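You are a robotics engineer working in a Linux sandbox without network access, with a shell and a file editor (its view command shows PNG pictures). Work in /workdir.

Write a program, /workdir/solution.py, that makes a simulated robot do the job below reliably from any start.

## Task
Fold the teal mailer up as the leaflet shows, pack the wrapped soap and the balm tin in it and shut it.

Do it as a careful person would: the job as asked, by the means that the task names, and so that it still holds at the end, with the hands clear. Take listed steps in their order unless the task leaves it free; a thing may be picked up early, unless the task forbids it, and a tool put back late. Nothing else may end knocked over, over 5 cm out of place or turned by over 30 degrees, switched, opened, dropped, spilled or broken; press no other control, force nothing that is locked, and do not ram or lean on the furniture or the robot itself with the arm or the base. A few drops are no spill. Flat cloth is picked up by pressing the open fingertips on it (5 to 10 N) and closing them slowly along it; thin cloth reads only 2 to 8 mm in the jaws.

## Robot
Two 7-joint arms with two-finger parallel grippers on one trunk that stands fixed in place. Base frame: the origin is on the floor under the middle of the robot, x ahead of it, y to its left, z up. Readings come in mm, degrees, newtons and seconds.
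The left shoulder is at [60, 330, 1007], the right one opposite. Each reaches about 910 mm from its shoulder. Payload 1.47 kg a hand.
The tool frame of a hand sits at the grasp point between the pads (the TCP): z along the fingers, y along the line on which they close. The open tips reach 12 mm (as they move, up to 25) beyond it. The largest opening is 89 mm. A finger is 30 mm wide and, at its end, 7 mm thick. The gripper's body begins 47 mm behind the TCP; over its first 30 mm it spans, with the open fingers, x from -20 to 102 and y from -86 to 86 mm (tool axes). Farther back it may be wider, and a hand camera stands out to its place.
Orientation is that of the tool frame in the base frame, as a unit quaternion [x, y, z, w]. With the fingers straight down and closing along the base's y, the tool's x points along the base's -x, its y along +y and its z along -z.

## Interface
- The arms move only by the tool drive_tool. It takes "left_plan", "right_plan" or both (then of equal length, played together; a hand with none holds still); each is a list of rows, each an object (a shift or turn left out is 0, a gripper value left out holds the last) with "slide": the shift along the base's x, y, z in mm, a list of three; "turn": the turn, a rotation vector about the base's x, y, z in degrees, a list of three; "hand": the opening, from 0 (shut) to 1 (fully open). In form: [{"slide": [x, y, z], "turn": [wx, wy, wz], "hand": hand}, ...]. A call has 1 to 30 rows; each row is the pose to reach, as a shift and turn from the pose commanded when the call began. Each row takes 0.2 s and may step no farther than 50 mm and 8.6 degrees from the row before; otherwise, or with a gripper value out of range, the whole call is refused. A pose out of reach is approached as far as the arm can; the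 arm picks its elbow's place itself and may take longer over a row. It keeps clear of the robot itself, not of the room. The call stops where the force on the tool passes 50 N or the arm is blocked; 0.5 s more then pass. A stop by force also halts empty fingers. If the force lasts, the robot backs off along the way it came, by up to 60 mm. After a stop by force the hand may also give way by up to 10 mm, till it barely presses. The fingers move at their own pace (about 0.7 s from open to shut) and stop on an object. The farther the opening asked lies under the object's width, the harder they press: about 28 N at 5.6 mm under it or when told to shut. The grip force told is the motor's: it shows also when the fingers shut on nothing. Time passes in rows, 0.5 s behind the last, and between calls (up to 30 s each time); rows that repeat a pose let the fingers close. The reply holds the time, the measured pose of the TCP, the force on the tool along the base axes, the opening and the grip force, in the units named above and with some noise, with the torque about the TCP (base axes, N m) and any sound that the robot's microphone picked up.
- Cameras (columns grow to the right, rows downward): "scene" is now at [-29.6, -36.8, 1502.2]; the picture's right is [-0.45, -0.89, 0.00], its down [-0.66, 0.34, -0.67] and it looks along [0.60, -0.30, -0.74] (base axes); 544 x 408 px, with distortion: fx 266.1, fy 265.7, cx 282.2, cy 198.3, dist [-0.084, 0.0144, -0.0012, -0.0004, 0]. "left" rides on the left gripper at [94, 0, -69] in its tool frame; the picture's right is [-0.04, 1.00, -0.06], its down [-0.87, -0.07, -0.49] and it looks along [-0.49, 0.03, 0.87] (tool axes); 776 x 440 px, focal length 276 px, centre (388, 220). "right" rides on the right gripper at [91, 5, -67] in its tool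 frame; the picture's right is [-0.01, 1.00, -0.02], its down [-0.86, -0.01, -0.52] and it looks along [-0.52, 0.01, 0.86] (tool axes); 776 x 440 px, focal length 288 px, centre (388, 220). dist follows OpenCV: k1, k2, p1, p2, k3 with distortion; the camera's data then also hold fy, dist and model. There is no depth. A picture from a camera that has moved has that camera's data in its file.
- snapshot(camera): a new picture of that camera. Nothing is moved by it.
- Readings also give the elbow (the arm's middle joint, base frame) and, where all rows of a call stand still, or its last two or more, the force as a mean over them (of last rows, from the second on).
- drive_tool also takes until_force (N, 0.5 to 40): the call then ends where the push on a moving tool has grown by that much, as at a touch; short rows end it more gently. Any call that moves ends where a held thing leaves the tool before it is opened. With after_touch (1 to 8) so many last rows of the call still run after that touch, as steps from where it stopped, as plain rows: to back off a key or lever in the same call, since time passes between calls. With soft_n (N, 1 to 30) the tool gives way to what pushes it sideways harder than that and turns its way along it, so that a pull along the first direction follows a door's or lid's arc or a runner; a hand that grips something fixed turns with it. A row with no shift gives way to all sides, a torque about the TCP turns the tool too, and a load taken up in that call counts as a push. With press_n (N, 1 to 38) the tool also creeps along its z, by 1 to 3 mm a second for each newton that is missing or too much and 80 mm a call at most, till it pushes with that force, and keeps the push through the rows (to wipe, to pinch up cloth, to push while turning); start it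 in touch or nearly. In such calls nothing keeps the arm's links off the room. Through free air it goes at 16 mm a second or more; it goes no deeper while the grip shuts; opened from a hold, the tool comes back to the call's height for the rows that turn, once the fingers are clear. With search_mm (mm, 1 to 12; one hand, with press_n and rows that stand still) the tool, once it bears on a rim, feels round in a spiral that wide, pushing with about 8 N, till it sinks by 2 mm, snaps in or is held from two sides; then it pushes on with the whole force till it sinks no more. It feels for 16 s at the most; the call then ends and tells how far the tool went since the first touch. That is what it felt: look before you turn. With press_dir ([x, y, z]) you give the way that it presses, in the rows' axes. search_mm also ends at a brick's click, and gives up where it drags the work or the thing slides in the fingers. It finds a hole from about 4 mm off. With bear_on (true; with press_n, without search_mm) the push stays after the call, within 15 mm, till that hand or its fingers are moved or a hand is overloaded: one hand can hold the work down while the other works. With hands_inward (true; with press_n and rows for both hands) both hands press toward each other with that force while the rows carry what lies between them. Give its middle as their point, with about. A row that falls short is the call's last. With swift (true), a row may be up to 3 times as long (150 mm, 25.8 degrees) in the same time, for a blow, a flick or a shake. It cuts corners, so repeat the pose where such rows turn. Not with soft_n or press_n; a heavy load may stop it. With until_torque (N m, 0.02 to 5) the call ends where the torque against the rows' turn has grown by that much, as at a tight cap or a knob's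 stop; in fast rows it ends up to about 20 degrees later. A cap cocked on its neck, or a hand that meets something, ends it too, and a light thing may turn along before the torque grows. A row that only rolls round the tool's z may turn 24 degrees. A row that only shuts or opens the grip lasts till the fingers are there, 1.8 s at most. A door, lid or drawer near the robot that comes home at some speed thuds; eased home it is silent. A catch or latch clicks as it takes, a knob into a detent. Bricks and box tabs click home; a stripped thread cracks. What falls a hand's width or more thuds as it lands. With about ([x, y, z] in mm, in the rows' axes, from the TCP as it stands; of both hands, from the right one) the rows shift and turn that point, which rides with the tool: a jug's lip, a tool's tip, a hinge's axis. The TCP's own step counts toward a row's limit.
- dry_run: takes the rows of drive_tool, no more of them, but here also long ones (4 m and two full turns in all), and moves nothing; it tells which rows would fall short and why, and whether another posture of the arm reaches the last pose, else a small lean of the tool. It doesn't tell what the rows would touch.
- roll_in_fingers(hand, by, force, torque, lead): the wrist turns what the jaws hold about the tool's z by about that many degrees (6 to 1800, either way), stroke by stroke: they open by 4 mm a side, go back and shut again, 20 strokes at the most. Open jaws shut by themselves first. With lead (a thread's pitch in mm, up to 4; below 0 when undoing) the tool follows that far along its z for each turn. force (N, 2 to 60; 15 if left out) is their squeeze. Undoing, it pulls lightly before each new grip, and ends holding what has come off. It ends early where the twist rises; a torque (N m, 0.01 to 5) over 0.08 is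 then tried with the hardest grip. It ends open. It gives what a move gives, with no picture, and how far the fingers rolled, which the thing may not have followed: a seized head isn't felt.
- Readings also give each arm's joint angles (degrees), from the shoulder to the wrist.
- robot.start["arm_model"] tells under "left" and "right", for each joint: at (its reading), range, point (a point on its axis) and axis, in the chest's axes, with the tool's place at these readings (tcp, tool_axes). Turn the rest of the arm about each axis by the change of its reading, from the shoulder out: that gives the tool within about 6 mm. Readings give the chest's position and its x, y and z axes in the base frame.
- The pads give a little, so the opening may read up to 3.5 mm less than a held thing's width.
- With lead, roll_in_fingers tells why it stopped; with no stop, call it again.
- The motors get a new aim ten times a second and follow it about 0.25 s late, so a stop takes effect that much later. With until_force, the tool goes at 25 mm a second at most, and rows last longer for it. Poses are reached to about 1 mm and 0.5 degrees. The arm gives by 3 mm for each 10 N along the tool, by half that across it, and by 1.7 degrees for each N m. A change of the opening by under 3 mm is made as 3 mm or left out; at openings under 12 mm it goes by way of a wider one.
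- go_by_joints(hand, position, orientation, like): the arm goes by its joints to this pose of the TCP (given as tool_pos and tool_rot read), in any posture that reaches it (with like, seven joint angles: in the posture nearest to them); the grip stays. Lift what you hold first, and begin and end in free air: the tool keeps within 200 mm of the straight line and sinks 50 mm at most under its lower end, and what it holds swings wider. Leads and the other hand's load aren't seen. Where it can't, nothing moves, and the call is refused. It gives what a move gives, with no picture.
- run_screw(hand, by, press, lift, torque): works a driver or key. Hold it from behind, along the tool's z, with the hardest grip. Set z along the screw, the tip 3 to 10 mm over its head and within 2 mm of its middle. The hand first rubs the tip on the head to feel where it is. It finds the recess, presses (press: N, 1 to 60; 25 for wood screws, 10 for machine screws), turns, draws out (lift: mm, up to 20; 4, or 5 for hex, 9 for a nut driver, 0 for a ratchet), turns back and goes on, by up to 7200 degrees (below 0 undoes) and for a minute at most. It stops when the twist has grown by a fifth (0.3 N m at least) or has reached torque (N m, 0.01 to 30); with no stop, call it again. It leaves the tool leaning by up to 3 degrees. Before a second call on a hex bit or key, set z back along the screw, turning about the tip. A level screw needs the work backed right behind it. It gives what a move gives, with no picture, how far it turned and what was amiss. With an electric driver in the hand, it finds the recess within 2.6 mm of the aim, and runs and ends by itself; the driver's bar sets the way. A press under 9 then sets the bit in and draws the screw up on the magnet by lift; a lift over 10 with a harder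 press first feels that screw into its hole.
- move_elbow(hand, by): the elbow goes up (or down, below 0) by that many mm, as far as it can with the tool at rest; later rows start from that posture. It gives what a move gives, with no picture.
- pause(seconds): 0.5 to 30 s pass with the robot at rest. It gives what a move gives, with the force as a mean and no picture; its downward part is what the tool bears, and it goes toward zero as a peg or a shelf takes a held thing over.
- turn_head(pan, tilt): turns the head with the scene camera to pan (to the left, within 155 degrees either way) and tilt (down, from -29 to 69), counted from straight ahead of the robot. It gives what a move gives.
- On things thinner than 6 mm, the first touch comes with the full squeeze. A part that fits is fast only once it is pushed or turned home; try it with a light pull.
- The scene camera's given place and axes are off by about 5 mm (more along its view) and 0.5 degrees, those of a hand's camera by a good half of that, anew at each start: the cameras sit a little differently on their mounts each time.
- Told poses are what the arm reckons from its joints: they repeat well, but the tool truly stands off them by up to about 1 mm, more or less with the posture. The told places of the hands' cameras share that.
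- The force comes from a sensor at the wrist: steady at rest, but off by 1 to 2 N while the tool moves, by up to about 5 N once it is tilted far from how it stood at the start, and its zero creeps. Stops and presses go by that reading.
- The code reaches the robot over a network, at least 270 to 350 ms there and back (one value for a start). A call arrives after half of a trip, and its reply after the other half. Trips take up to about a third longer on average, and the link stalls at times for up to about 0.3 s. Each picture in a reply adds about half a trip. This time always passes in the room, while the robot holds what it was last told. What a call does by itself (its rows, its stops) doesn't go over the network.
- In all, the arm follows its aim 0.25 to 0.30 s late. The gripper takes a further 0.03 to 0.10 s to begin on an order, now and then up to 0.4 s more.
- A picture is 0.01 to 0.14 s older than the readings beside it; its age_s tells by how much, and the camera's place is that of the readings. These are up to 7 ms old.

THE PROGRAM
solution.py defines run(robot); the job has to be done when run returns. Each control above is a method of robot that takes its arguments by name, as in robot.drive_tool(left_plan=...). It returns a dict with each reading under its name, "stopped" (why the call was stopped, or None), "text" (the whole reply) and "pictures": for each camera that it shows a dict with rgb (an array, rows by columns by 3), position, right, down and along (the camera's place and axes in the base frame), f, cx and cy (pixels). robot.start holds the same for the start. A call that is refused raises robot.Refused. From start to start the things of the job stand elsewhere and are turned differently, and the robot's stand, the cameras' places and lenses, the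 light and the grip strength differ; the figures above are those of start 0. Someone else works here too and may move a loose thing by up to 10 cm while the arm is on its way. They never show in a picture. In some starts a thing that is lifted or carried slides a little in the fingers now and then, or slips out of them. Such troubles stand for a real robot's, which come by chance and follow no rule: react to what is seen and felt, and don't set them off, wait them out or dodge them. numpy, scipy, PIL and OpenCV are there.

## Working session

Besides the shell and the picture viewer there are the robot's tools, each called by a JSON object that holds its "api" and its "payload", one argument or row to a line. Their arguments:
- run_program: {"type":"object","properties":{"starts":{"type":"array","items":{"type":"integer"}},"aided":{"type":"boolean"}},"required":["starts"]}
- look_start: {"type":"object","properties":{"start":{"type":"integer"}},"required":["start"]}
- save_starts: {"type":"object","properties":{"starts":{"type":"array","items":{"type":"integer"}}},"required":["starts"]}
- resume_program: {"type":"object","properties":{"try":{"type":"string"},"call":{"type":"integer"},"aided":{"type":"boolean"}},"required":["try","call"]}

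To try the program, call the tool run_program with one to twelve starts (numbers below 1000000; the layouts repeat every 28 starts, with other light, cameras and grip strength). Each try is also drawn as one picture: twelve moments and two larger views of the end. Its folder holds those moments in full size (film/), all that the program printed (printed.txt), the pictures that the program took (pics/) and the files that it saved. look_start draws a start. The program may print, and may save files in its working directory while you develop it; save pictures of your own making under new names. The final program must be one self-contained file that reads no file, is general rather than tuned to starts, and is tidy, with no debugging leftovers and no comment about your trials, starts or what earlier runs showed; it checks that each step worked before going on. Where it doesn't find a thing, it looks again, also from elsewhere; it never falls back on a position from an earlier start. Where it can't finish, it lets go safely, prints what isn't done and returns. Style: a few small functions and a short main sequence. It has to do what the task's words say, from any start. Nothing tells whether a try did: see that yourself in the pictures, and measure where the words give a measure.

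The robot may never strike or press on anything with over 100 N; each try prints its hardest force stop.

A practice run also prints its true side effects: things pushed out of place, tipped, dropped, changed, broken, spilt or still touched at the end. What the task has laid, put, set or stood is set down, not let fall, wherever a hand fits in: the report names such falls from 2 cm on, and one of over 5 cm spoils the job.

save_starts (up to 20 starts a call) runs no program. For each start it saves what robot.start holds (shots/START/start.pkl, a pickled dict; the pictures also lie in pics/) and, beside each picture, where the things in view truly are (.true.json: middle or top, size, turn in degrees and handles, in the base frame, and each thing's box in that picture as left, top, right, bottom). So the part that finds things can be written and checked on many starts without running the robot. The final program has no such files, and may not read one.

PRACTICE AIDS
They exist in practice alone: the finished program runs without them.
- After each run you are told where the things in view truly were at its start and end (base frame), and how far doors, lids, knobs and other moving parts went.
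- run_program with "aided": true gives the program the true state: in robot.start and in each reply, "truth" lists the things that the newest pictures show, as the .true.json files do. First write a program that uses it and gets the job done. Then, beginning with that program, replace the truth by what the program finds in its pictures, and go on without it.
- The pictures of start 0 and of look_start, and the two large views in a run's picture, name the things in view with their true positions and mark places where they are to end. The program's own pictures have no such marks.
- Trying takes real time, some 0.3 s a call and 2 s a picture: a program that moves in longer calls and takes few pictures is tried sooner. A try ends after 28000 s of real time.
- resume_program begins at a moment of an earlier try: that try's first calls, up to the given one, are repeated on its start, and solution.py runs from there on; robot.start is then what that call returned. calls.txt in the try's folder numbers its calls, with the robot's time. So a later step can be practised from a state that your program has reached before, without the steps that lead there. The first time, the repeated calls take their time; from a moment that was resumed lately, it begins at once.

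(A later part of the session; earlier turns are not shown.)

```bash
cd /workdir && cat mk.py; cat dev/f1_card.py dev/f2_sight.py
```

```text
# usage: mk.py [final] [last=N] [strict=0] [from=RUN:STEP]
import sys,glob,pickle,zlib,base64
o=dict(a.split('=') for a in sys.argv[1:] if '=' in a)
s=''.join(open(f).read() for f in sorted(glob.glob('/workdir/dev/f[1-8]_*.py')))
if 'final' not in sys.argv:
    saved=''
    if 'from' in o:
        r,i=o['from'].split(':'); f=glob.glob(f'/workdir/runs/{r}_*/step{i}.pkl')[0]; b=open(f,'rb').read()
        saved=base64.b64encode(zlib.compress(b)).decode(); print('resume',f.split('/')[-2],'call',pickle.loads(b)['calls'])
    s+=open('/workdir/dev/f9_debug.py').read()+f"LAST={o.get('last',99)}; STRICT={o.get('strict',1)}; SAVED={saved!r}\n"
compile(s,'solution','exec'); open('/workdir/solution.py','w').write(s); print(s.count('\n'),'lines')
"""Folds the teal mailer, packs the soap and the balm tin in it and shuts it.

Lengths are in mm, angles in degrees. The mailer's own frame has its origin on the table under the
middle of the floor panel, X along the long side, Y towards the lid and z up. A side, or the hand
that works on it, is RIGHT (+1) or LEFT (-1); moves are written for the right one and mirrored.
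"""
import itertools
import re
from collections import namedtuple

import cv2
import numpy as np
from scipy import ndimage, sparse
from scipy.sparse.csgraph import dijkstra
from scipy.spatial import cKDTree
from scipy.spatial.transform import Rotation

RIGHT, LEFT = 1, -1
HAND = {RIGHT: 'right', LEFT: 'left'}


class Failed(Exception):
    """A step could not be done."""


def cos(angle):
    return np.cos(np.radians(angle))


def sin(angle):
    return np.sin(np.radians(angle))


def heading(vectors):
    return np.degrees(np.arctan2(vectors[..., 1], vectors[..., 0]))


def wrapped(angle, near=0, period=360):
    return near + (angle - near + period / 2) % period - period / 2


def turn(x, y, z):
    """The matrix of a rotation vector."""
    return cv2.Rodrigues(np.radians([x, y, z]))[0]


def unit(vectors):
    return vectors / (np.linalg.norm(vectors, axis=-1, keepdims=True) + 1e-9)


def grid(xs, ys, z):
    """A table of points at one height: x runs down its rows, y along them."""
    return np.stack(np.meshgrid(xs, ys, [z], indexing='ij'), -1)[:, :, 0].astype(float)


# ---------------------------------------------------------------- the card

THICK = 3.0
HALF_LENGTH, HALF_WIDTH, WALL, LID, TUCK = 93.0, 56.5, 58.8, 108.7, 53.0


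def mirrored(half):
    return half + [(-x, y) for x, y in half[::-1]]


def die_cut():
    """For each panel: its parent, the way out from its crease, the crease's place and its outline."""
    panels = {
        'floor': (None, (0, 1), 0, mirrored([(93, -56.5), (93, 56.5)])),
        'front': ('floor', (0, -1), 56.5, mirrored([(4, -104.5), (9, -108.5), (11, -114.7), (90, -114.7), (90, -56.5)])),
        'back': ('floor', (0, 1), 56.5, mirrored([(90, 56.5), (90, 115.3)])),
        'lid': ('back', (0, 1), 115.3, mirrored([(82, 115.3), (82, 224)])),
        'tuck': ('lid', (0, 1), 224, mirrored([(77, 224), (77, 257), (74.3, 267), (67, 274.3), (57, 277)])),
    }
    for side in HAND:
        for name, parent, crease, outline in [
            ('front ear', 'front', 90, [(90, -60), (141.5, -60), (141.5, -97), (116, -111.5), (90, -112)]),
            ('back ear', 'back', 90, [(90, 60), (141.5, 60), (141.5, 97), (116, 111.5), (90, 112)]),
            ('outer', 'floor', 93, [(93, -57.5), (151.5, -57.5), (151.5, 57.5), (93, 57.5)]),
            ('top', ('outer', side), 151.5, [(151.5, -55), (158.5, -55), (158.5, 55), (151.5, 55)]),
            ('inner', ('top', side), 158.5, [(158.5, -53), (215, -50), (215, 50), (158.5, 53)]),
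            ('wing', 'lid', 82, [(82, 118), (89, 118.7), (99, 123), (111, 133), (121, 146), (132, 164), (132, 200), (82, 216)]),
        ]:
            panels[name, side] = (parent, (side, 0), crease, [(side * x, y) for x, y in outline])
    return panels


PANELS = die_cut()


def panel_chart():
    """A picture of the flat card, two cells to the mm, that holds the number of each panel."""
    chart = np.full((1200, 1200), 255, np.uint8)
    for number, (*_, outline) in enumerate(PANELS.values()):
        cv2.fillPoly(chart, [np.round((np.array(outline) + 300) * 2).astype(np.int32)], number)
    return chart


CHART = panel_chart()


def panel_at(points):
    cells = np.clip((points[..., :2] + 300) * 2 + 0.5, 0, 1199).astype(int)
    return CHART[cells[..., 1], cells[..., 0]]


def rim_samples(spacing=4):
    """Points along the outlines of the panels: the panel, the place, and the way out of the panel."""
    numbers, points, outward = [], [], []
    for number, (*_, outline) in enumerate(PANELS.values()):
        corners = np.c_[outline, np.zeros(len(outline))]
        for a, b in zip(corners, np.roll(corners, -1, 0)):
            out = unit(np.cross(b - a, (0, 0, 1)))
            out *= -1 if panel_at((a + b) / 2 + 1.5 * out) == number else 1
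            count = max(1, round(np.linalg.norm(b - a) / spacing))
            numbers += [number] * count
            points += [a + (b - a) * (i + 0.5) / count for i in range(count)]
            outward += [out] * count
    return np.array(numbers), np.array(points), np.array(outward)


def face_samples(spacing=16):
    """Points spread over the faces of the panels: the panel and the place."""
    line = np.arange(-280, 281, spacing)
    points = grid(line, line, THICK / 2).reshape(-1, 3)
    points = points[panel_at(points) < len(PANELS)]
    return panel_at(points), points


RIM, FACE = rim_samples(), face_samples()


def panel_frames(state):
    """The turns and shifts that take each panel from the flat card to its place in the room."""
    frames = {None: (turn(0, 0, state['yaw']), np.array([state['x'], state['y'], state['z']]))}
    for name, (parent, (out_x, out_y), crease, _) in PANELS.items():
        angle = state.get(name, 0)
        fold = turn(angle * out_y, -angle * out_x, 0)
        hinge = np.array([out_x * crease, out_y * crease, THICK / 2])
        rotation, shift = frames[parent]
        frames[name] = rotation @ fold, shift + rotation @ (hinge - fold @ hinge)
    return [np.array([frames[name][part] for name in PANELS]) for part in (0, 1)]


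def placed(frames, numbers, points):
    return np.einsum('nij,nj->ni', frames[0][numbers], points) + frames[1][numbers]


# ---------------------------------------------------------------- seeing the mailer

class View:
    """One picture, sorted into teal card and table top, with the data of its camera."""

    def __init__(self, camera, picture):
        self.camera, self.picture = camera, picture
        self.rgb = cv2.GaussianBlur(picture['rgb'].astype(np.float32), (0, 0), 0.8) + 4
        red, green, blue = cv2.split(self.rgb)
        self.hue = np.log(np.dstack([green / red, blue / red]))
        teal = (self.hue[..., 0] > 0.3) & (green > 22)
        wood = (self.hue[..., 0] < 0.05) & (self.hue[..., 1] < -0.22) & (red > 35)
        self.wood_hue = np.median(self.hue[wood], 0) if wood.any() else np.zeros(2, np.float32)
        tealness = green - red * np.exp(self.wood_hue[0])
        self.layers = np.dstack([teal, wood, tealness]).astype(np.float32)

    def frame(self, state):
        """The turn and shift from the room to the camera, corrected for how it sits on its mount."""
        error = [state[self.camera, i] for i in range(6)]
        rotation = turn(*error[3:]) @ np.array([self.picture[axis] for axis in ('right', 'down', 'along')])
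        return rotation, error[:3] - rotation @ self.picture['position']

    def panels(self, state):
        """The frames of the panels as the camera has them."""
        rotation, shift = self.frame(state)
        turns, shifts = panel_frames(state)
        return rotation @ turns, shifts @ rotation.T + shift

    def sample(self, image, points):
        """What an image of this view holds at a table of points given in the camera's frame."""
        depth = np.maximum(points[..., 2], 1e-3)
        x, y = np.clip(points[..., 0] / depth, -3, 3), np.clip(points[..., 1] / depth, -3, 3)
        k1, k2, p1, p2, k3 = self.picture.get('dist', [0] * 5)
        r2 = np.minimum(x * x + y * y, 2.5)
        gain = 1 + r2 * (k1 + r2 * (k2 + r2 * k3))
        column = (x * gain + 2 * p1 * x * y + p2 * (r2 + 2 * x * x)) * self.picture['f']
        row = (y * gain + 2 * p2 * x * y + p1 * (r2 + 2 * y * y)) * self.picture.get('fy', self.picture['f'])
        return cv2.remap(image, np.float32(column + self.picture['cx'] - 0.5),
                         np.float32(row + self.picture['cy'] - 0.5), cv2.INTER_LINEAR)

    def at(self, image, state, points):
        """The same for points given in the room's frame."""
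        rotation, shift = self.frame(state)
        return self.sample(image, points @ rotation.T + shift)

    def votes(self):
        """A fan of rays over the picture, with +1 for each that shows card and -1 for table."""
        rays = grid(np.arange(-1.4, 1.4, 0.012), np.arange(-0.8, 0.8, 0.012), 1)
        teal, wood, _ = cv2.split(self.sample(self.layers, rays))
        return rays[teal + wood > 0.5], (teal - wood)[teal + wood > 0.5]


def near_faces(frames):
    """The camera's place in each panel's frame, and the height of the face that it sees."""
    eyes = -np.einsum('nji,nj->ni', *frames)
    return eyes, THICK * (eyes[:, 2] > THICK / 2)


def hits_card(frames, rays):
    """Which of these rays from the camera meet the card."""
    hit = np.zeros(len(rays), bool)
    for number, (rotation, eye, face) in enumerate(zip(frames[0], *near_faces(frames))):
        ways = rays @ rotation
        reach = (face - eye[2]) / (ways[:, 2] + 1e-9)
        hit |= (reach > 0) & (panel_at(eye + reach[:, None] * ways) == number)
    return hit


def silhouette(view, frames):
    """The rim points that the camera sees against the table, with a step of one pixel outwards."""
    numbers, flat, outward = RIM
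    flat = flat + np.outer(near_faces(frames)[1][numbers], (0, 0, 1))
    points = placed(frames, numbers, flat)
    out = placed(frames, numbers, flat + outward) - points
    across = unit(np.cross(points, np.cross(out, frames[0][numbers][:, :, 2])))
    steps = across * (np.sign((across * out).sum(1)) * points[:, 2] / view.picture['f'])[:, None]
    keep = points[:, 2] > 25
    for beyond in (1, 4):
        keep &= ~hits_card(frames, points + beyond * unit(steps))
    return numbers[keep], flat[keep], points[keep], steps[keep]


def match_rim(view, state, reach):
    """Pairs points of the expected silhouette with the teal-to-wood edge found within reach (mm)."""
    numbers, flat, points, steps = silhouette(view, view.panels(state))
    if not len(points):
        return numbers, flat, points, steps
    strides = steps * np.maximum(1, reach / 10 / np.linalg.norm(steps, axis=1))[:, None]
    offsets = np.arange(-13, 14)
    teal, wood, tealness = cv2.split(view.sample(view.layers, points[:, None] + offsets[:, None] * strides[:, None]))
    fall = tealness[:, :-2] - tealness[:, 2:]
    distance = np.abs(offsets[3:-3]) * np.linalg.norm(strides, axis=1)[:, None]
    near = (distance <= reach) | (np.abs(offsets[3:-3]) <= 2)
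    score = fall[:, 2:-2] * (teal[:, :-6] > 0.5) * (wood[:, 6:] > 0.5) * near / (1 + distance / reach)
    rows, best = np.arange(len(points)), score.argmax(1)
    weights = np.maximum(np.stack([fall[rows, best + i] for i in range(5)], 1), 1e-6) ** 2
    edges = points + (offsets[best + 3] + weights @ np.arange(-2, 3) / weights.sum(1))[:, None] * strides
    found = score[rows, best] > 0
    return numbers[found], flat[found], edges[found], steps[found]


class Mailer:
    """What is known of the mailer's place and folds and of the cameras' errors, as a Kalman filter."""

    def __init__(self):
        doubts = {'x': 100, 'y': 100, 'z': 15, 'yaw': 30, **{name: 0.01 for name in PANELS if name != 'floor'}}
        for camera, size in (('scene', 1), ('left', 0.6), ('right', 0.6)):
            doubts.update({(camera, i): size * (5 if i < 3 else 0.5) for i in range(6)})
        self.names = list(doubts)
        self.state = dict.fromkeys(self.names, 0.0)
        self.state['z'] = 740.0
        self.spread = np.diag(np.square(list(doubts.values())))

    def __getitem__(self, name):
        return self.state[name]

    @property
    def origin(self):
        return np.array([self['x'], self['y'], self['z']])

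    def local(self, points):
        """Points of the room in the mailer's frame."""
        return (points - self.origin) @ turn(0, 0, self['yaw'])

    def doubt(self, name):
        index = self.names.index(name)
        return np.sqrt(self.spread[index, index])

    def expect(self, name, value, doubt):
        """Replaces what is known of one quantity."""
        index = self.names.index(name)
        self.state[name] = value
        self.spread[index, :] = self.spread[:, index] = 0
        self.spread[index, index] = doubt ** 2

    def measure(self, name, value, doubt):
        """Takes in a direct measurement of one quantity."""
        index = self.names.index(name)
        gain = self.spread[index] / (self.spread[index, index] + doubt ** 2)
        self.state = dict(zip(self.names, list(self.state.values()) + gain * (value - self[name])))
        self.spread = self.spread - np.outer(gain, self.spread[index])

    def misses(self, view, pairs, state):
        """How far the rim lies from the edges found for it, in units of their noise."""
        numbers, flat, edges, steps = pairs
        points = placed(view.panels(state), numbers, flat)
        across = unit(steps - unit(edges) * (steps * unit(edges)).sum(1)[:, None])
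        return (points * across).sum(1) / np.hypot(0.5, 0.4 * np.linalg.norm(steps, axis=1))

    def fit(self, views, reaches=(24, 24, 12, 12, 6, 6, 3, 3, 3)):
        """Fits the model's silhouette to the views; returns the number of rim points that match."""
        prior, information = np.array(list(self.state.values())), np.linalg.inv(self.spread)
        free = [index for index, name in enumerate(self.names) if self.doubt(name) > 0.02]
        for reach in reaches:
            values = np.array(list(self.state.values()))
            normal, pull, matched = information.copy(), information @ (prior - values), 0
            for view in views:
                pairs = match_rim(view, self.state, reach)
                misses = self.misses(view, pairs, self.state)
                slopes = np.zeros((len(misses), len(values)))
                for index in free:
                    nudged = {**self.state, self.names[index]: values[index] + 0.01}
                    slopes[:, index] = (self.misses(view, pairs, nudged) - misses) / 0.01
                weights = 0.15 / (1 + (misses / (0.6 * reach)) ** 2) ** 2
                normal += slopes.T @ (weights[:, None] * slopes)
                pull -= slopes.T @ (weights * misses)
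                matched += (np.abs(misses) < 2.5).sum()
            self.state = dict(zip(self.names, values + np.linalg.solve(normal, pull)))
        self.spread = np.linalg.inv(normal)
        return matched

    def cover(self, views, state, shifts=((0, 0, 0),)):
        """For each shift of the model, the shares of its faces that are seen as teal and as table."""
        points = placed(panel_frames(state), *FACE) + np.array(shifts)[:, None]
        return np.mean([view.at(view.layers, state, points).mean(1)[:, :2] for view in views], 0).T

    def search(self, views, yaws):
        """Tries the model all over the table and leaves it where it covers most teal."""
        spots = grid(np.arange(200, 900, 16), np.arange(-700, 500, 16), self['z'])
        seen = sum(view.at(view.layers, self.state, spots) for view in views)
        shifts = spots[seen[..., 0] > seen[..., 1]] - self.origin
        if not len(shifts):
            return
        covers = np.array([self.cover(views, {**self.state, 'yaw': yaw}, shifts) for yaw in yaws])
        yaw, spot = np.unravel_index(np.argmax(covers[:, 0] - 2 * covers[:, 1]), covers[:, 0].shape)
        for name, value in zip(('x', 'y', 'yaw'), (*(self.origin + shifts[spot])[:2], yaws[yaw])):
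            self.expect(name, value, 20)

    def gauge(self, views, name, angles):
        """Takes for one crease the angle that explains the views best; the first, if they don't tell."""
        scores = np.zeros(len(angles))
        for view in views:
            rays, votes = view.votes()
            for i, angle in enumerate(angles):
                scores[i] += votes[hits_card(view.panels({**self.state, name: angle}), rays)].sum()
        scores[0] += 8
        self.expect(name, angles[scores.argmax()], 8)
```

```bash
cd /workdir && cat dev/steps.py; ls dev runs | head -100
```

```text
def shift(v,d): return v+np.r_[d,0,0,0,0]
DOWN=dict(press_dir=[0,0,-1],bear_on=True)
class Flap:
    def __init__(s,b,k,hinge,out,R,cam,lean=(0,0)):
        s.b,s.k,s.h,s.u,s.R,s.cam,s.lean=b,k,A(*hinge,0),A(*out,0),R,cam,A(*lean); s.z0=0; s.off=0
    def at(s,x,z,l=0): return s.b.W(s.k,s.h+s.u*(x+15+s.off)+(0,0,z+s.z0),s.cam,s.lean*l)
    def pose(s,a,d,pre):
        x,z=(s.R*cs(a),s.R*sn(a)-d) if a<=90 else ((s.R-d)*cs(a),(s.R-d)*sn(a))
        return s.at(x+1.5*sn(a)-pre,max(z+1.5*(1-cs(a)),min(d,1)),np.clip((a-35)/25,0,1))
    def pry(s,N,top):
        b,k=s.b,s.k; u=s.at(1,0)[:3]-s.at(0,0)[:3]
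        b.travel(k,s.at(s.R+8,6),80)
        b.go(k,s.at(s.R+8,-6),step=1,until_force=2)
        b.go(k,b.v[k],b.v[k],shift(b.v[k],-u*(8+N*.5)),step=1,press_n=3,**DOWN,tag='slide')
        for j in range(3):
            f=b.force(k)@s.u
            if f>N-1: break
            b.go(k,shift(b.v[k],-u*(N+1-f)*.7),step=.7,press_n=3,**DOWN,tag='slide')
        s.z0=b.tip(k)[2]; s.off=(b.tip(k)-s.h)@s.u-15-s.R
        for a0 in (0,top/2): b.go(k,*[b.v[k]+s.pose(a,0,0)-s.pose(a0,0,0) for a in a0+np.linspace(0,top/2,14)[1:]],tag='pry')
        b.pause(3)
        b.go(k,s.at(s.R+16,s.R*sn(top/2)),s.at(s.R+16,8),step=10); b.sync(k); b.say('let go')
    def swing(s,a0,a1,d,pre,step=None,tag='swing'):
        aa=np.linspace(a0,a1,int(abs(a1-a0)/3)+2)
        s.b.go(s.k,*[s.pose(a,d,np.interp(a,(15,50),(pre,2))) for a in aa],step=step or s.R/15,tag=tag)
def back(b):
    f=Flap(b,1,(104,56.5),(0,1),153,75,(15,0))
    f.pry(8,34)
    b.go(1,f.at(f.R+5,1),step=3); f.swing(1,45,5,6); f.swing(45,88,5,6); b.pause(3)
    b.go(1,*[f.pose(a,5,0) for a in range(80,39,-10)],f.at(165,85),step=25,tag='rel')
    b.release(-1); b.hold(-1,(185,0,3),270,(15,-15)); b.look()
    f.off=0
    b.travel(1,f.at(160,50),50)
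    f.swing(36,90,32,2); f.swing(90,125,32,2)
    for a in (130,135,140,145): f.swing(a-5,a,32,2)
    b.pause(8,'held',[1])
    b.go(1,*[f.pose(a,32,0) for a in range(140,59,-10)],step=25,tag='rel'); b.look()
def ear(b,k,e):
    ori=(-15,(28,-26)) if e>0 else (0,(15,0))
    Q=lambda x,y,z=24:b.W(k,(x,e*y,z),*ori)
    b.go(k,Q(180,90,65),Q(160,90),Q(136,90)); b.sync(k); b.verbose=True; b.say('behind',[k]); b.verbose=False
    b.go(k,Q(136,70),Q(133,52),Q(121,37),Q(105,26),step=7,tag='90')
    b.go(k,Q(88,23),Q(80,26),step=5,tag='80')
    b.go(k,Q(75,29),step=3,tag='75')
    b.pause(5,'held',[k])
    b.go(k,Q(95,15),Q(140,10,35),Q(175,10,70),step=20,tag='rel')
def side(b,k,h=45):
    v=b.v[-k].copy(); b.go(-k,shift(v,(0,0,h)),step=8,tag='box up')
    def P(a,r,d): return b.W(k,(93+15+r*cs(a),0,h+r*sn(a)-d),0)
    b.travel(k,P(0,137,12),120)
    b.go(k,P(0,119,12),step=2,tag='push')
    for a0,a1 in ((0,12),(12,24),(24,36),(36,48),(48,70),(70,90),(90,100),(100,108)):
        b.go(k,*[P(a,np.interp(a,(0,40,70),(119,118,118)),np.interp(a,(45,90),(12,18))) for a in np.arange(a0+2,a1+1,2)],tag='swing')
    b.pause(3,'held',[k])
    b.go(k,*[P(a,125,18) for a in range(100,29,-10)],P(30,150,0),step=25,tag='rel')
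    b.go(-k,v,step=8,tag='box down')
def roll(b,k,cam=270,lean=(0,0),y=0):
    Q=lambda x,z,o=45:b.W(k,(x,y,z),cam,lean,o)
    def face(f,r=38):
        a=min(90,.65*f); return 93-7*sn(a)-r*sn(f)+1.5*cs(f),60+7*cs(a)+r*cs(f)+1.5*sn(f)+15*sn(-lean[1])
    b.up(k,125); b.go(k,Q(185,125,0),Q(185,90,0)); b.sync(k); b.verbose=True; b.say('',[k]); b.verbose=False
    b.go(k,Q(150,100,0),Q(120,106,0),Q(125,108),Q(125,108),step=8,tag='up')
    b.go(k,*[Q(face(f)[0]+29,face(f)[1]) for f in range(0,46,15)],step=5,tag='45')
    b.go(k,*[Q(face(f)[0]+29,face(f)[1]) for f in range(60,91,15)],step=5,tag='90')
    for f in range(105,151,15):
        x,z=face(f); b.go(k,Q((x+97)/2,z,97-x),step=4,tag=f'{f}')
    b.go(k,Q(82,9,31),step=3,tag='low')
    b.go(k,Q(84,9,24),Q(86,9,17),Q(88,9,10),*[Q(89,9,0)]*3,tag='pinch')
    b.go(k,*[Q(89.5,9,12.5)]*3,tag='ease')
    b.go(k,*[Q(89.5,9,24)]*3,Q(89.5,75,24),tag='up')
def seat(b,k):
    Q=lambda x,z,o=0:b.W(k,(x,0,z),270,(0,0),o)
    b.go(k,*[Q(87,75)]*3,Q(87,69)); b.go(k,Q(87,55),step=1,until_force=3,tag='touch')
    b.go(k,*[b.v[k]]*6,press_n=8,**DOWN,tag='seat 8')
    b.go(k,*[b.v[k]]*6,press_n=16,press_dir=[0,0,-1],tag='seat 16')
    b.up(k,80)
def hold_wall(b,k):
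    Q=lambda x,z,o=0:b.W(k,(x,-10,z),270,(0,-4),o)
    b.go(k,Q(89.5,130,30),*[Q(89.5,80,30)]*3,Q(89.5,25,30),step=15); b.go(k,*[Q(89.5,25,0)]*4,tag='gripped')
def let_wall(b,k):
    v=b.v[k].copy(); v[6]=30; b.go(k,*[v]*4,b.W(k,(90,-20,75),270,(0,-4),30),b.W(k,(120,-20,130),260,(0,-4),30),step=15)
def wing(b,k):
    Q=lambda x,y,z=103:b.W(k,(x,y,z),250,(15,-8),0)
    b.go(k,Q(170,0,120),Q(170,95),Q(120,92)); b.sync(k); b.verbose=True; b.say('behind',[k]); b.verbose=False
    for p in ((124,60),(124,38),(110,22),(97,15),(75,10),(66,13),(61,16)): b.go(k,Q(*p),step=5,tag='wing')
    b.pause(6,'held',[k])
    b.go(k,Q(75,0),Q(110,-15),Q(130,-15,130),step=15,tag='rel')
def hold_ears(b,k):
    Q=lambda x,z,o:b.W(k,(x,0,z),270,(0,0),o)
    b.go(k,Q(98,120,22),Q(98,70,22),Q(98,70,22)); b.go(k,Q(98,18,22),step=8,tag='at ears')
    b.go(k,*[Q(98,17,0)]*4,tag='pinch'); b.go(k,Q(90,17,0),step=3)
    b.go(k,Q(90,0,0),step=1.5,until_force=12,tag='down')
    b.go(k,*[b.v[k]]*8,press_n=25,press_dir=[0,0,-1],bear_on=True,soft_n=2)
    b.go(k,*[b.v[k]]*3,press_n=25,press_dir=[0,0,-1],bear_on=True,tag='hold')
def spin(b,k,cam,z=165):
    b.up(k,z); v=b.W(k,(150,0,z),cam); u=v.copy(); u[3]=b.v[k][3]; b.go(k,u); b.joints(k,v)
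def hold_front(b,k):
    Q=lambda z,o=0:b.W(k,(55+(z-32)*.1,-56.5,z),0,(15,0),o)
    b.go(k,*[Q(80,30)]*3,Q(32,30),step=12); b.go(k,*[Q(32,0)]*4,tag='gripped')
def let_front(b,k):
    v=b.v[k].copy(); v[6]=30; b.go(k,*[v]*4,b.W(k,(62,-58,75),0,(15,0),30),b.W(k,(150,-58,110),0,(5,0),30),step=15)
def wing_pose(b,k,a,s=68,o=0,x=82,w=33):
    return b.W(k,(x,56.5-s*sn(a)-w*cs(a),60+s*cs(a)-w*sn(a)),270,(0,-a),o)
def on_tuck(a,t,r,off=1.5):
    return A(56.5-108.7*sn(a)-r*sn(a+t)+off*cs(a+t),60.3+108.7*cs(a)+r*cs(a+t)+off*sn(a+t))
def tuck_bend(b,k):
    P=lambda a,t,r,o,x=15:b.W(k,(x,*on_tuck(a,t,r,0)),0,(0,-(a+t)),o)
    b.go(k,P(4,0,14,40,130),P(4,0,14,40),step=20); b.go(k,*[P(4,0,14,0)]*4,tag='pinch')
    b.go(k,P(0,18,14,0),P(-4,36,14,0),deg=3,tag='tilt'); b.pause(3); b.snap('scene'); b.say('')
    b.go(k,P(0,18,14,0),*[P(0,18,14,30)]*3,P(0,18,68,30),tag='off'); b.snap('scene'); b.say('')
    Q=lambda y,z:b.W(k,(15,y,z),-45,(0,0),30)
    b.go(k,Q(39,232)); b.go(k,Q(38,216),step=2,tag='on edge')
    for t0 in (30,50,70): b.go(k,*[Q(*on_tuck(0,t,53,0)) for t in range(t0,t0+21,4)],tag=f't{t0+20}')
    for t0 in (90,105,120): b.go(k,*[Q(*on_tuck(0,t,30)-(26,0)) for t in range(t0+3,t0+16,3)],tag=f't{t0+15}')
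    b.pause(5,'held',[k])
    b.go(k,*[Q(*on_tuck(0,t,32)-(26,0)) for t in range(120,59,-15)],b.W(k,(130,0,200),0,(10,0),0),tag='rel')
def drag(b):
    def P(k,a,x,s=85,L=4,w=4):
        return b.W(k,(x+15*cs(L),56.5-s*sn(a)-w-2,60+s*cs(a)-15*sn(L)),-8,(L,0),0)
    both=lambda *L,**kw:b.move({k:[P(k,*p) for p in L] for k in HAND},**kw)
    both((12,115),(12,92),tag='beside'); both((12,82.5),step=2,tag='in')
    def rel(a0,aa,**kw):
        mid=(b.cmd[-1][0]-b.cmd[1][0])/2
        b.move({k:[b.v[k]+P(k,a,83)-P(k,a0,83) for a in aa] for k in HAND},press_n=10,hands_inward=True,about=mid.tolist(),**kw)
    rel(3,[3]*4,tag='squeeze')
    a0=15
    for a in (35,55,74): rel(a0,np.linspace(a0,a,6)[1:],tag=f'a{a}'); a0=a
    b.pause(5); b.snap('scene'); b.say('held',[1,-1])
    b.move({k:[b.v[k]+P(k,0,110)-P(k,0,83) for a in (0,)] for k in HAND},step=3,tag='rel')
def hold_top(b,k):
    b.hold(k,(101,25,62),0,(0,0),z=80,n=20)
def tuck(b,k):
    Q=lambda y,z:b.W(k,(0,y,z),0,(10,0),0)
    b.go(k,b.W(k,(130,-20,215),0,(10,0),0),Q(*on_tuck(30,0,50)))
    for a in range(40,91,10):
        b.go(k,*[Q(*on_tuck(x,0,50)) for x in (a-8,a-6,a-4,a-2,a)],tag=f'a{a}')
        if b.force(k)[2]>8: return
def tuck_in(b,k):
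    def Q(a,t,r=35):
        y,z=on_tuck(a,t,r); l=np.interp(a+t,(95,150),(0,15))
        return b.W(k,(0,y-7*cs(l),z-7*sn(l)),0,(3,-l),0)
    b.go(k,Q(84,0,43),Q(84,0),step=3)
    for a,t in ((88,0),(87,20),(85,45),(82,62),(76,72),(65,82),(56,90),(55,115),(62,112),(68,106)):
        b.go(k,Q(a,t),step=3,tag=f'{a} {t}')
        if np.linalg.norm(b.force(k))>20: return
    b.go(k,b.W(k,(0,-75,72),0,(3,-15),0),b.W(k,(0,-75,125),0,(3,0),0),tag='off')
    for a in (65,75,82,88): y,z=on_tuck(a,0,-12); b.go(k,b.W(k,(0,y+7,z),0,(3,0),0),step=5,tag=f'lid {a}')
    b.go(k,*[b.v[k]]*10,press_n=10,press_dir=[0,0,-1],tag='home'); b.pause(3)
    b.up(k,120); b.snap('scene'); b.say('up')
def from_rot(tip,R,o,near):
    up=-R.apply([0,0,1]); h=np.hypot(*up[:2]); lean=up[:2]/max(h,1e-9)*np.degrees(np.arctan2(h,up[2]))
    x=(Rot.from_rotvec([lean[1],-lean[0],0],degrees=True)*R).apply([1,0,0])
    return np.r_[tip,near+(np.degrees(np.arctan2(x[1],x[0]))-near+180)%360-180,lean,o]
def pack(b,name,cam,e):
    t=b.T[name]; w=min(t['size'][:2]); c=A(*t['centre'][:2],b.o[2])
    G=lambda z,o:np.r_[c+(0,0,z),cam,9*cs(cam),9*sn(cam),o]
    b.joints(1,G(150,0)); b.go(1,G(60,w+18),G(40,w+18),G(4.5,w+18),step=12); b.go(1,*[G(4.5,w-6)]*4,tag='grip')
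    b.go(1,G(150,w-6),step=20)
    Q=lambda x,z,l,o=w-6,y=4:b.W(1,(e*x,y,z),270,(-e*l,-9),o)
    b.joints(1,Q(e*170,150,0,y=-20))
    L=11+4*e; x=64.5+3.5*e-w/2; z=7.5+w/2*sn(L)
    b.go(1,Q(x-14,100,L,y=-10),Q(x-12,70,L,y=0),tag='over'); b.go(1,Q(x,z+5,L),step=8,tag='in')
    b.go(1,Q(x,z-4,L),step=1,until_force=3,tag='down')
    v=b.v[1].copy(); v[6]=w+5; b.go(1,v,v,v,tag='open'); b.go(1,Q(x-14,80,L,w+5,0),Q(x-14,100,L,w+5,-10),Q(e*170,150,0,w+5,-20),step=15,tag='out')
def hold_wall(b,k):
    Q=lambda z,o=0,x=89.5:b.W(k,(x,-33-(z-42)*.14,z),270,(0,-8),o)
    b.go(k,Q(100,30,140),Q(80,30),Q(80,30)); b.go(k,Q(42,30),step=10); b.go(k,*[Q(42,0)]*4,tag='gripped')
def let_wall(b,k):
    v=b.v[k].copy(); v[6]=24; b.go(k,*[v]*3,b.W(k,(90,-38,75),270,(0,-8),24),b.W(k,(150,-38,90),270,(0,-8),24),step=15)
def tuck_bend(b,k):
    Q=lambda y,z:b.W(k,(15,y,z),270,(0,0),0)
    y=on_tuck(3,0,53)[0]
    b.go(k,b.W(k,(150,0,200),270),b.W(k,(130,y,232),270),Q(y,232)); b.go(k,Q(y,215),step=1,until_force=3,tag='on edge')
    for a in (10,18,26): b.go(k,*[Q(*on_tuck(x,0,51,0)) for x in (a-6,a-4,a-2,a)],tag=f'a{a}')
    for t in (20,40,60): b.go(k,*[Q(*on_tuck(26,x,51,0)) for x in (t-15,t-10,t-5,t)],tag=f't{t}')
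    for a,t in ((24,80),(22,95),(20,110),(18,120),(16,130)): b.go(k,Q(*on_tuck(a,t,36)-(15,0)),step=3,tag=f't{t}')
    b.pause(5,'held',[k])
    b.go(k,*[Q(*on_tuck(18,t,38)-(15,0)) for t in range(120,59,-15)],b.W(k,(15,-50,190),270),b.W(k,(150,-20,190),270),tag='rel')
def hold_top(b,k):
    Q=lambda z:b.W(k,(101,25,z),0,(8,0),0)
    b.go(k,Q(82),Q(67)); b.go(k,Q(55),step=1,until_force=3,tag='touch')
    b.go(k,*[b.v[k]]*6,press_n=25,**DOWN,tag='hold')
def tuck_in(b,k):
    def Q(a,t,r=35):
        y,z=on_tuck(a,t,r); l=np.interp(a+t,(95,150),(0,15))
        return b.W(k,(-10,y-7*cs(l),z-7*sn(l)),0,(6,-l),0)
    b.go(k,b.W(k,(125,-30,165),0,(4,0),0),Q(25,72))
    for a in (40,52,64): b.go(k,*[Q(x,72) for x in (a-9,a-6,a-3,a)],tag=f'a{a}')
    for a,t in ((63,82),(60,95),(57,114),(62,112),(68,106)):
        b.go(k,Q(a,t),step=3,tag=f'{a} {t}')
        if np.linalg.norm(b.force(k))>20: raise SystemExit
    b.go(k,b.W(k,(-10,-75,72),0,(6,-15),0),b.W(k,(20,-75,125),0,(6,0),0),tag='off')
def shut(b,k):
    for a in (65,75,82,87): y,z=on_tuck(a,0,-12); b.go(k,b.W(k,(0,y+7,z),0,(0,0),0),step=5,tag=f'lid {a}',until_force=15)
    b.go(k,*[b.v[k]]*10,press_n=10,press_dir=[0,0,-1],tag='home'); b.pause(3)
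    b.up(k,120); b.snap('scene'); b.say('up')
def tuck_in(b,k):
    Q=lambda rear,front,z:b.W(k,(0,(rear+front)/2,z),0,(0,0),rear-front)
    b.go(k,b.W(k,(130,-10,170),0,(0,0),88),Q(34,-54,170))
    for p in ((34,-54,125),(34,-54,97),(26,-48,88),(20,-44,84),(18,-44,80),(17,-45,76),(16,-46,72),(14,-48,68),(12,-50,65)):
        b.go(k,Q(*p),Q(*p),step=5,tag=f'{p}')
        if np.linalg.norm(b.force(k))>20: raise SystemExit
    b.go(k,*[Q(14,-66,66)]*2,Q(14,-66,150),*[Q(-30,-30,150)]*4,tag='off')
def shut(b,k):
    b.go(k,*[b.W(k,(0,*on_tuck(a,0,-12)+(7,0)),0,(0,0),0) for a in (65,75,82,92)],step=3,tag='lid',until_force=10)
    b.go(k,*[b.v[k]]*15,press_n=12,press_dir=[0,0,-1],tag='home'); b.pause(3)
    b.up(k,120); b.snap('scene'); b.say('up')
dev:
base0.py
base1.py
base2.py
coll.py
e1.py
e_roll.py
f1_card.py
f2_sight.py
f3_table.py
f4_arms.py
f5_fold.py
f7_run.py
f9_debug.py
kin.py
model.py
off.py
steps.py
vis.py

runs:
003_start0
004_start7
005_start7
006_start7
007_start7
008_start7
009_start7
010_start7
011_start7
012_start14
013_start14
014_start14
015_start14
016_start14
017_start14
018_start14
019_start14
020_start14
021_start14
022_start16
023_start16
024_start16
025_start16
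026_start16
027_start16
028_start16
029_start16
030_start16
031_start16
032_start16
033_start16
034_start16
035_start16
036_start16
037_start16
038_start16
039_start8
040_start16
041_start16
042_start16
043_start16
044_start16
045_start16
046_start16
047_start16
048_start16
049_start16
050_start16
051_start16
052_start16
053_start16
054_start16
055_start16
056_start16
057_start16
058_start16
059_start16
060_start16
061_start16
062_start16
063_start16
064_start16
065_start13
065_start19
065_start21
```

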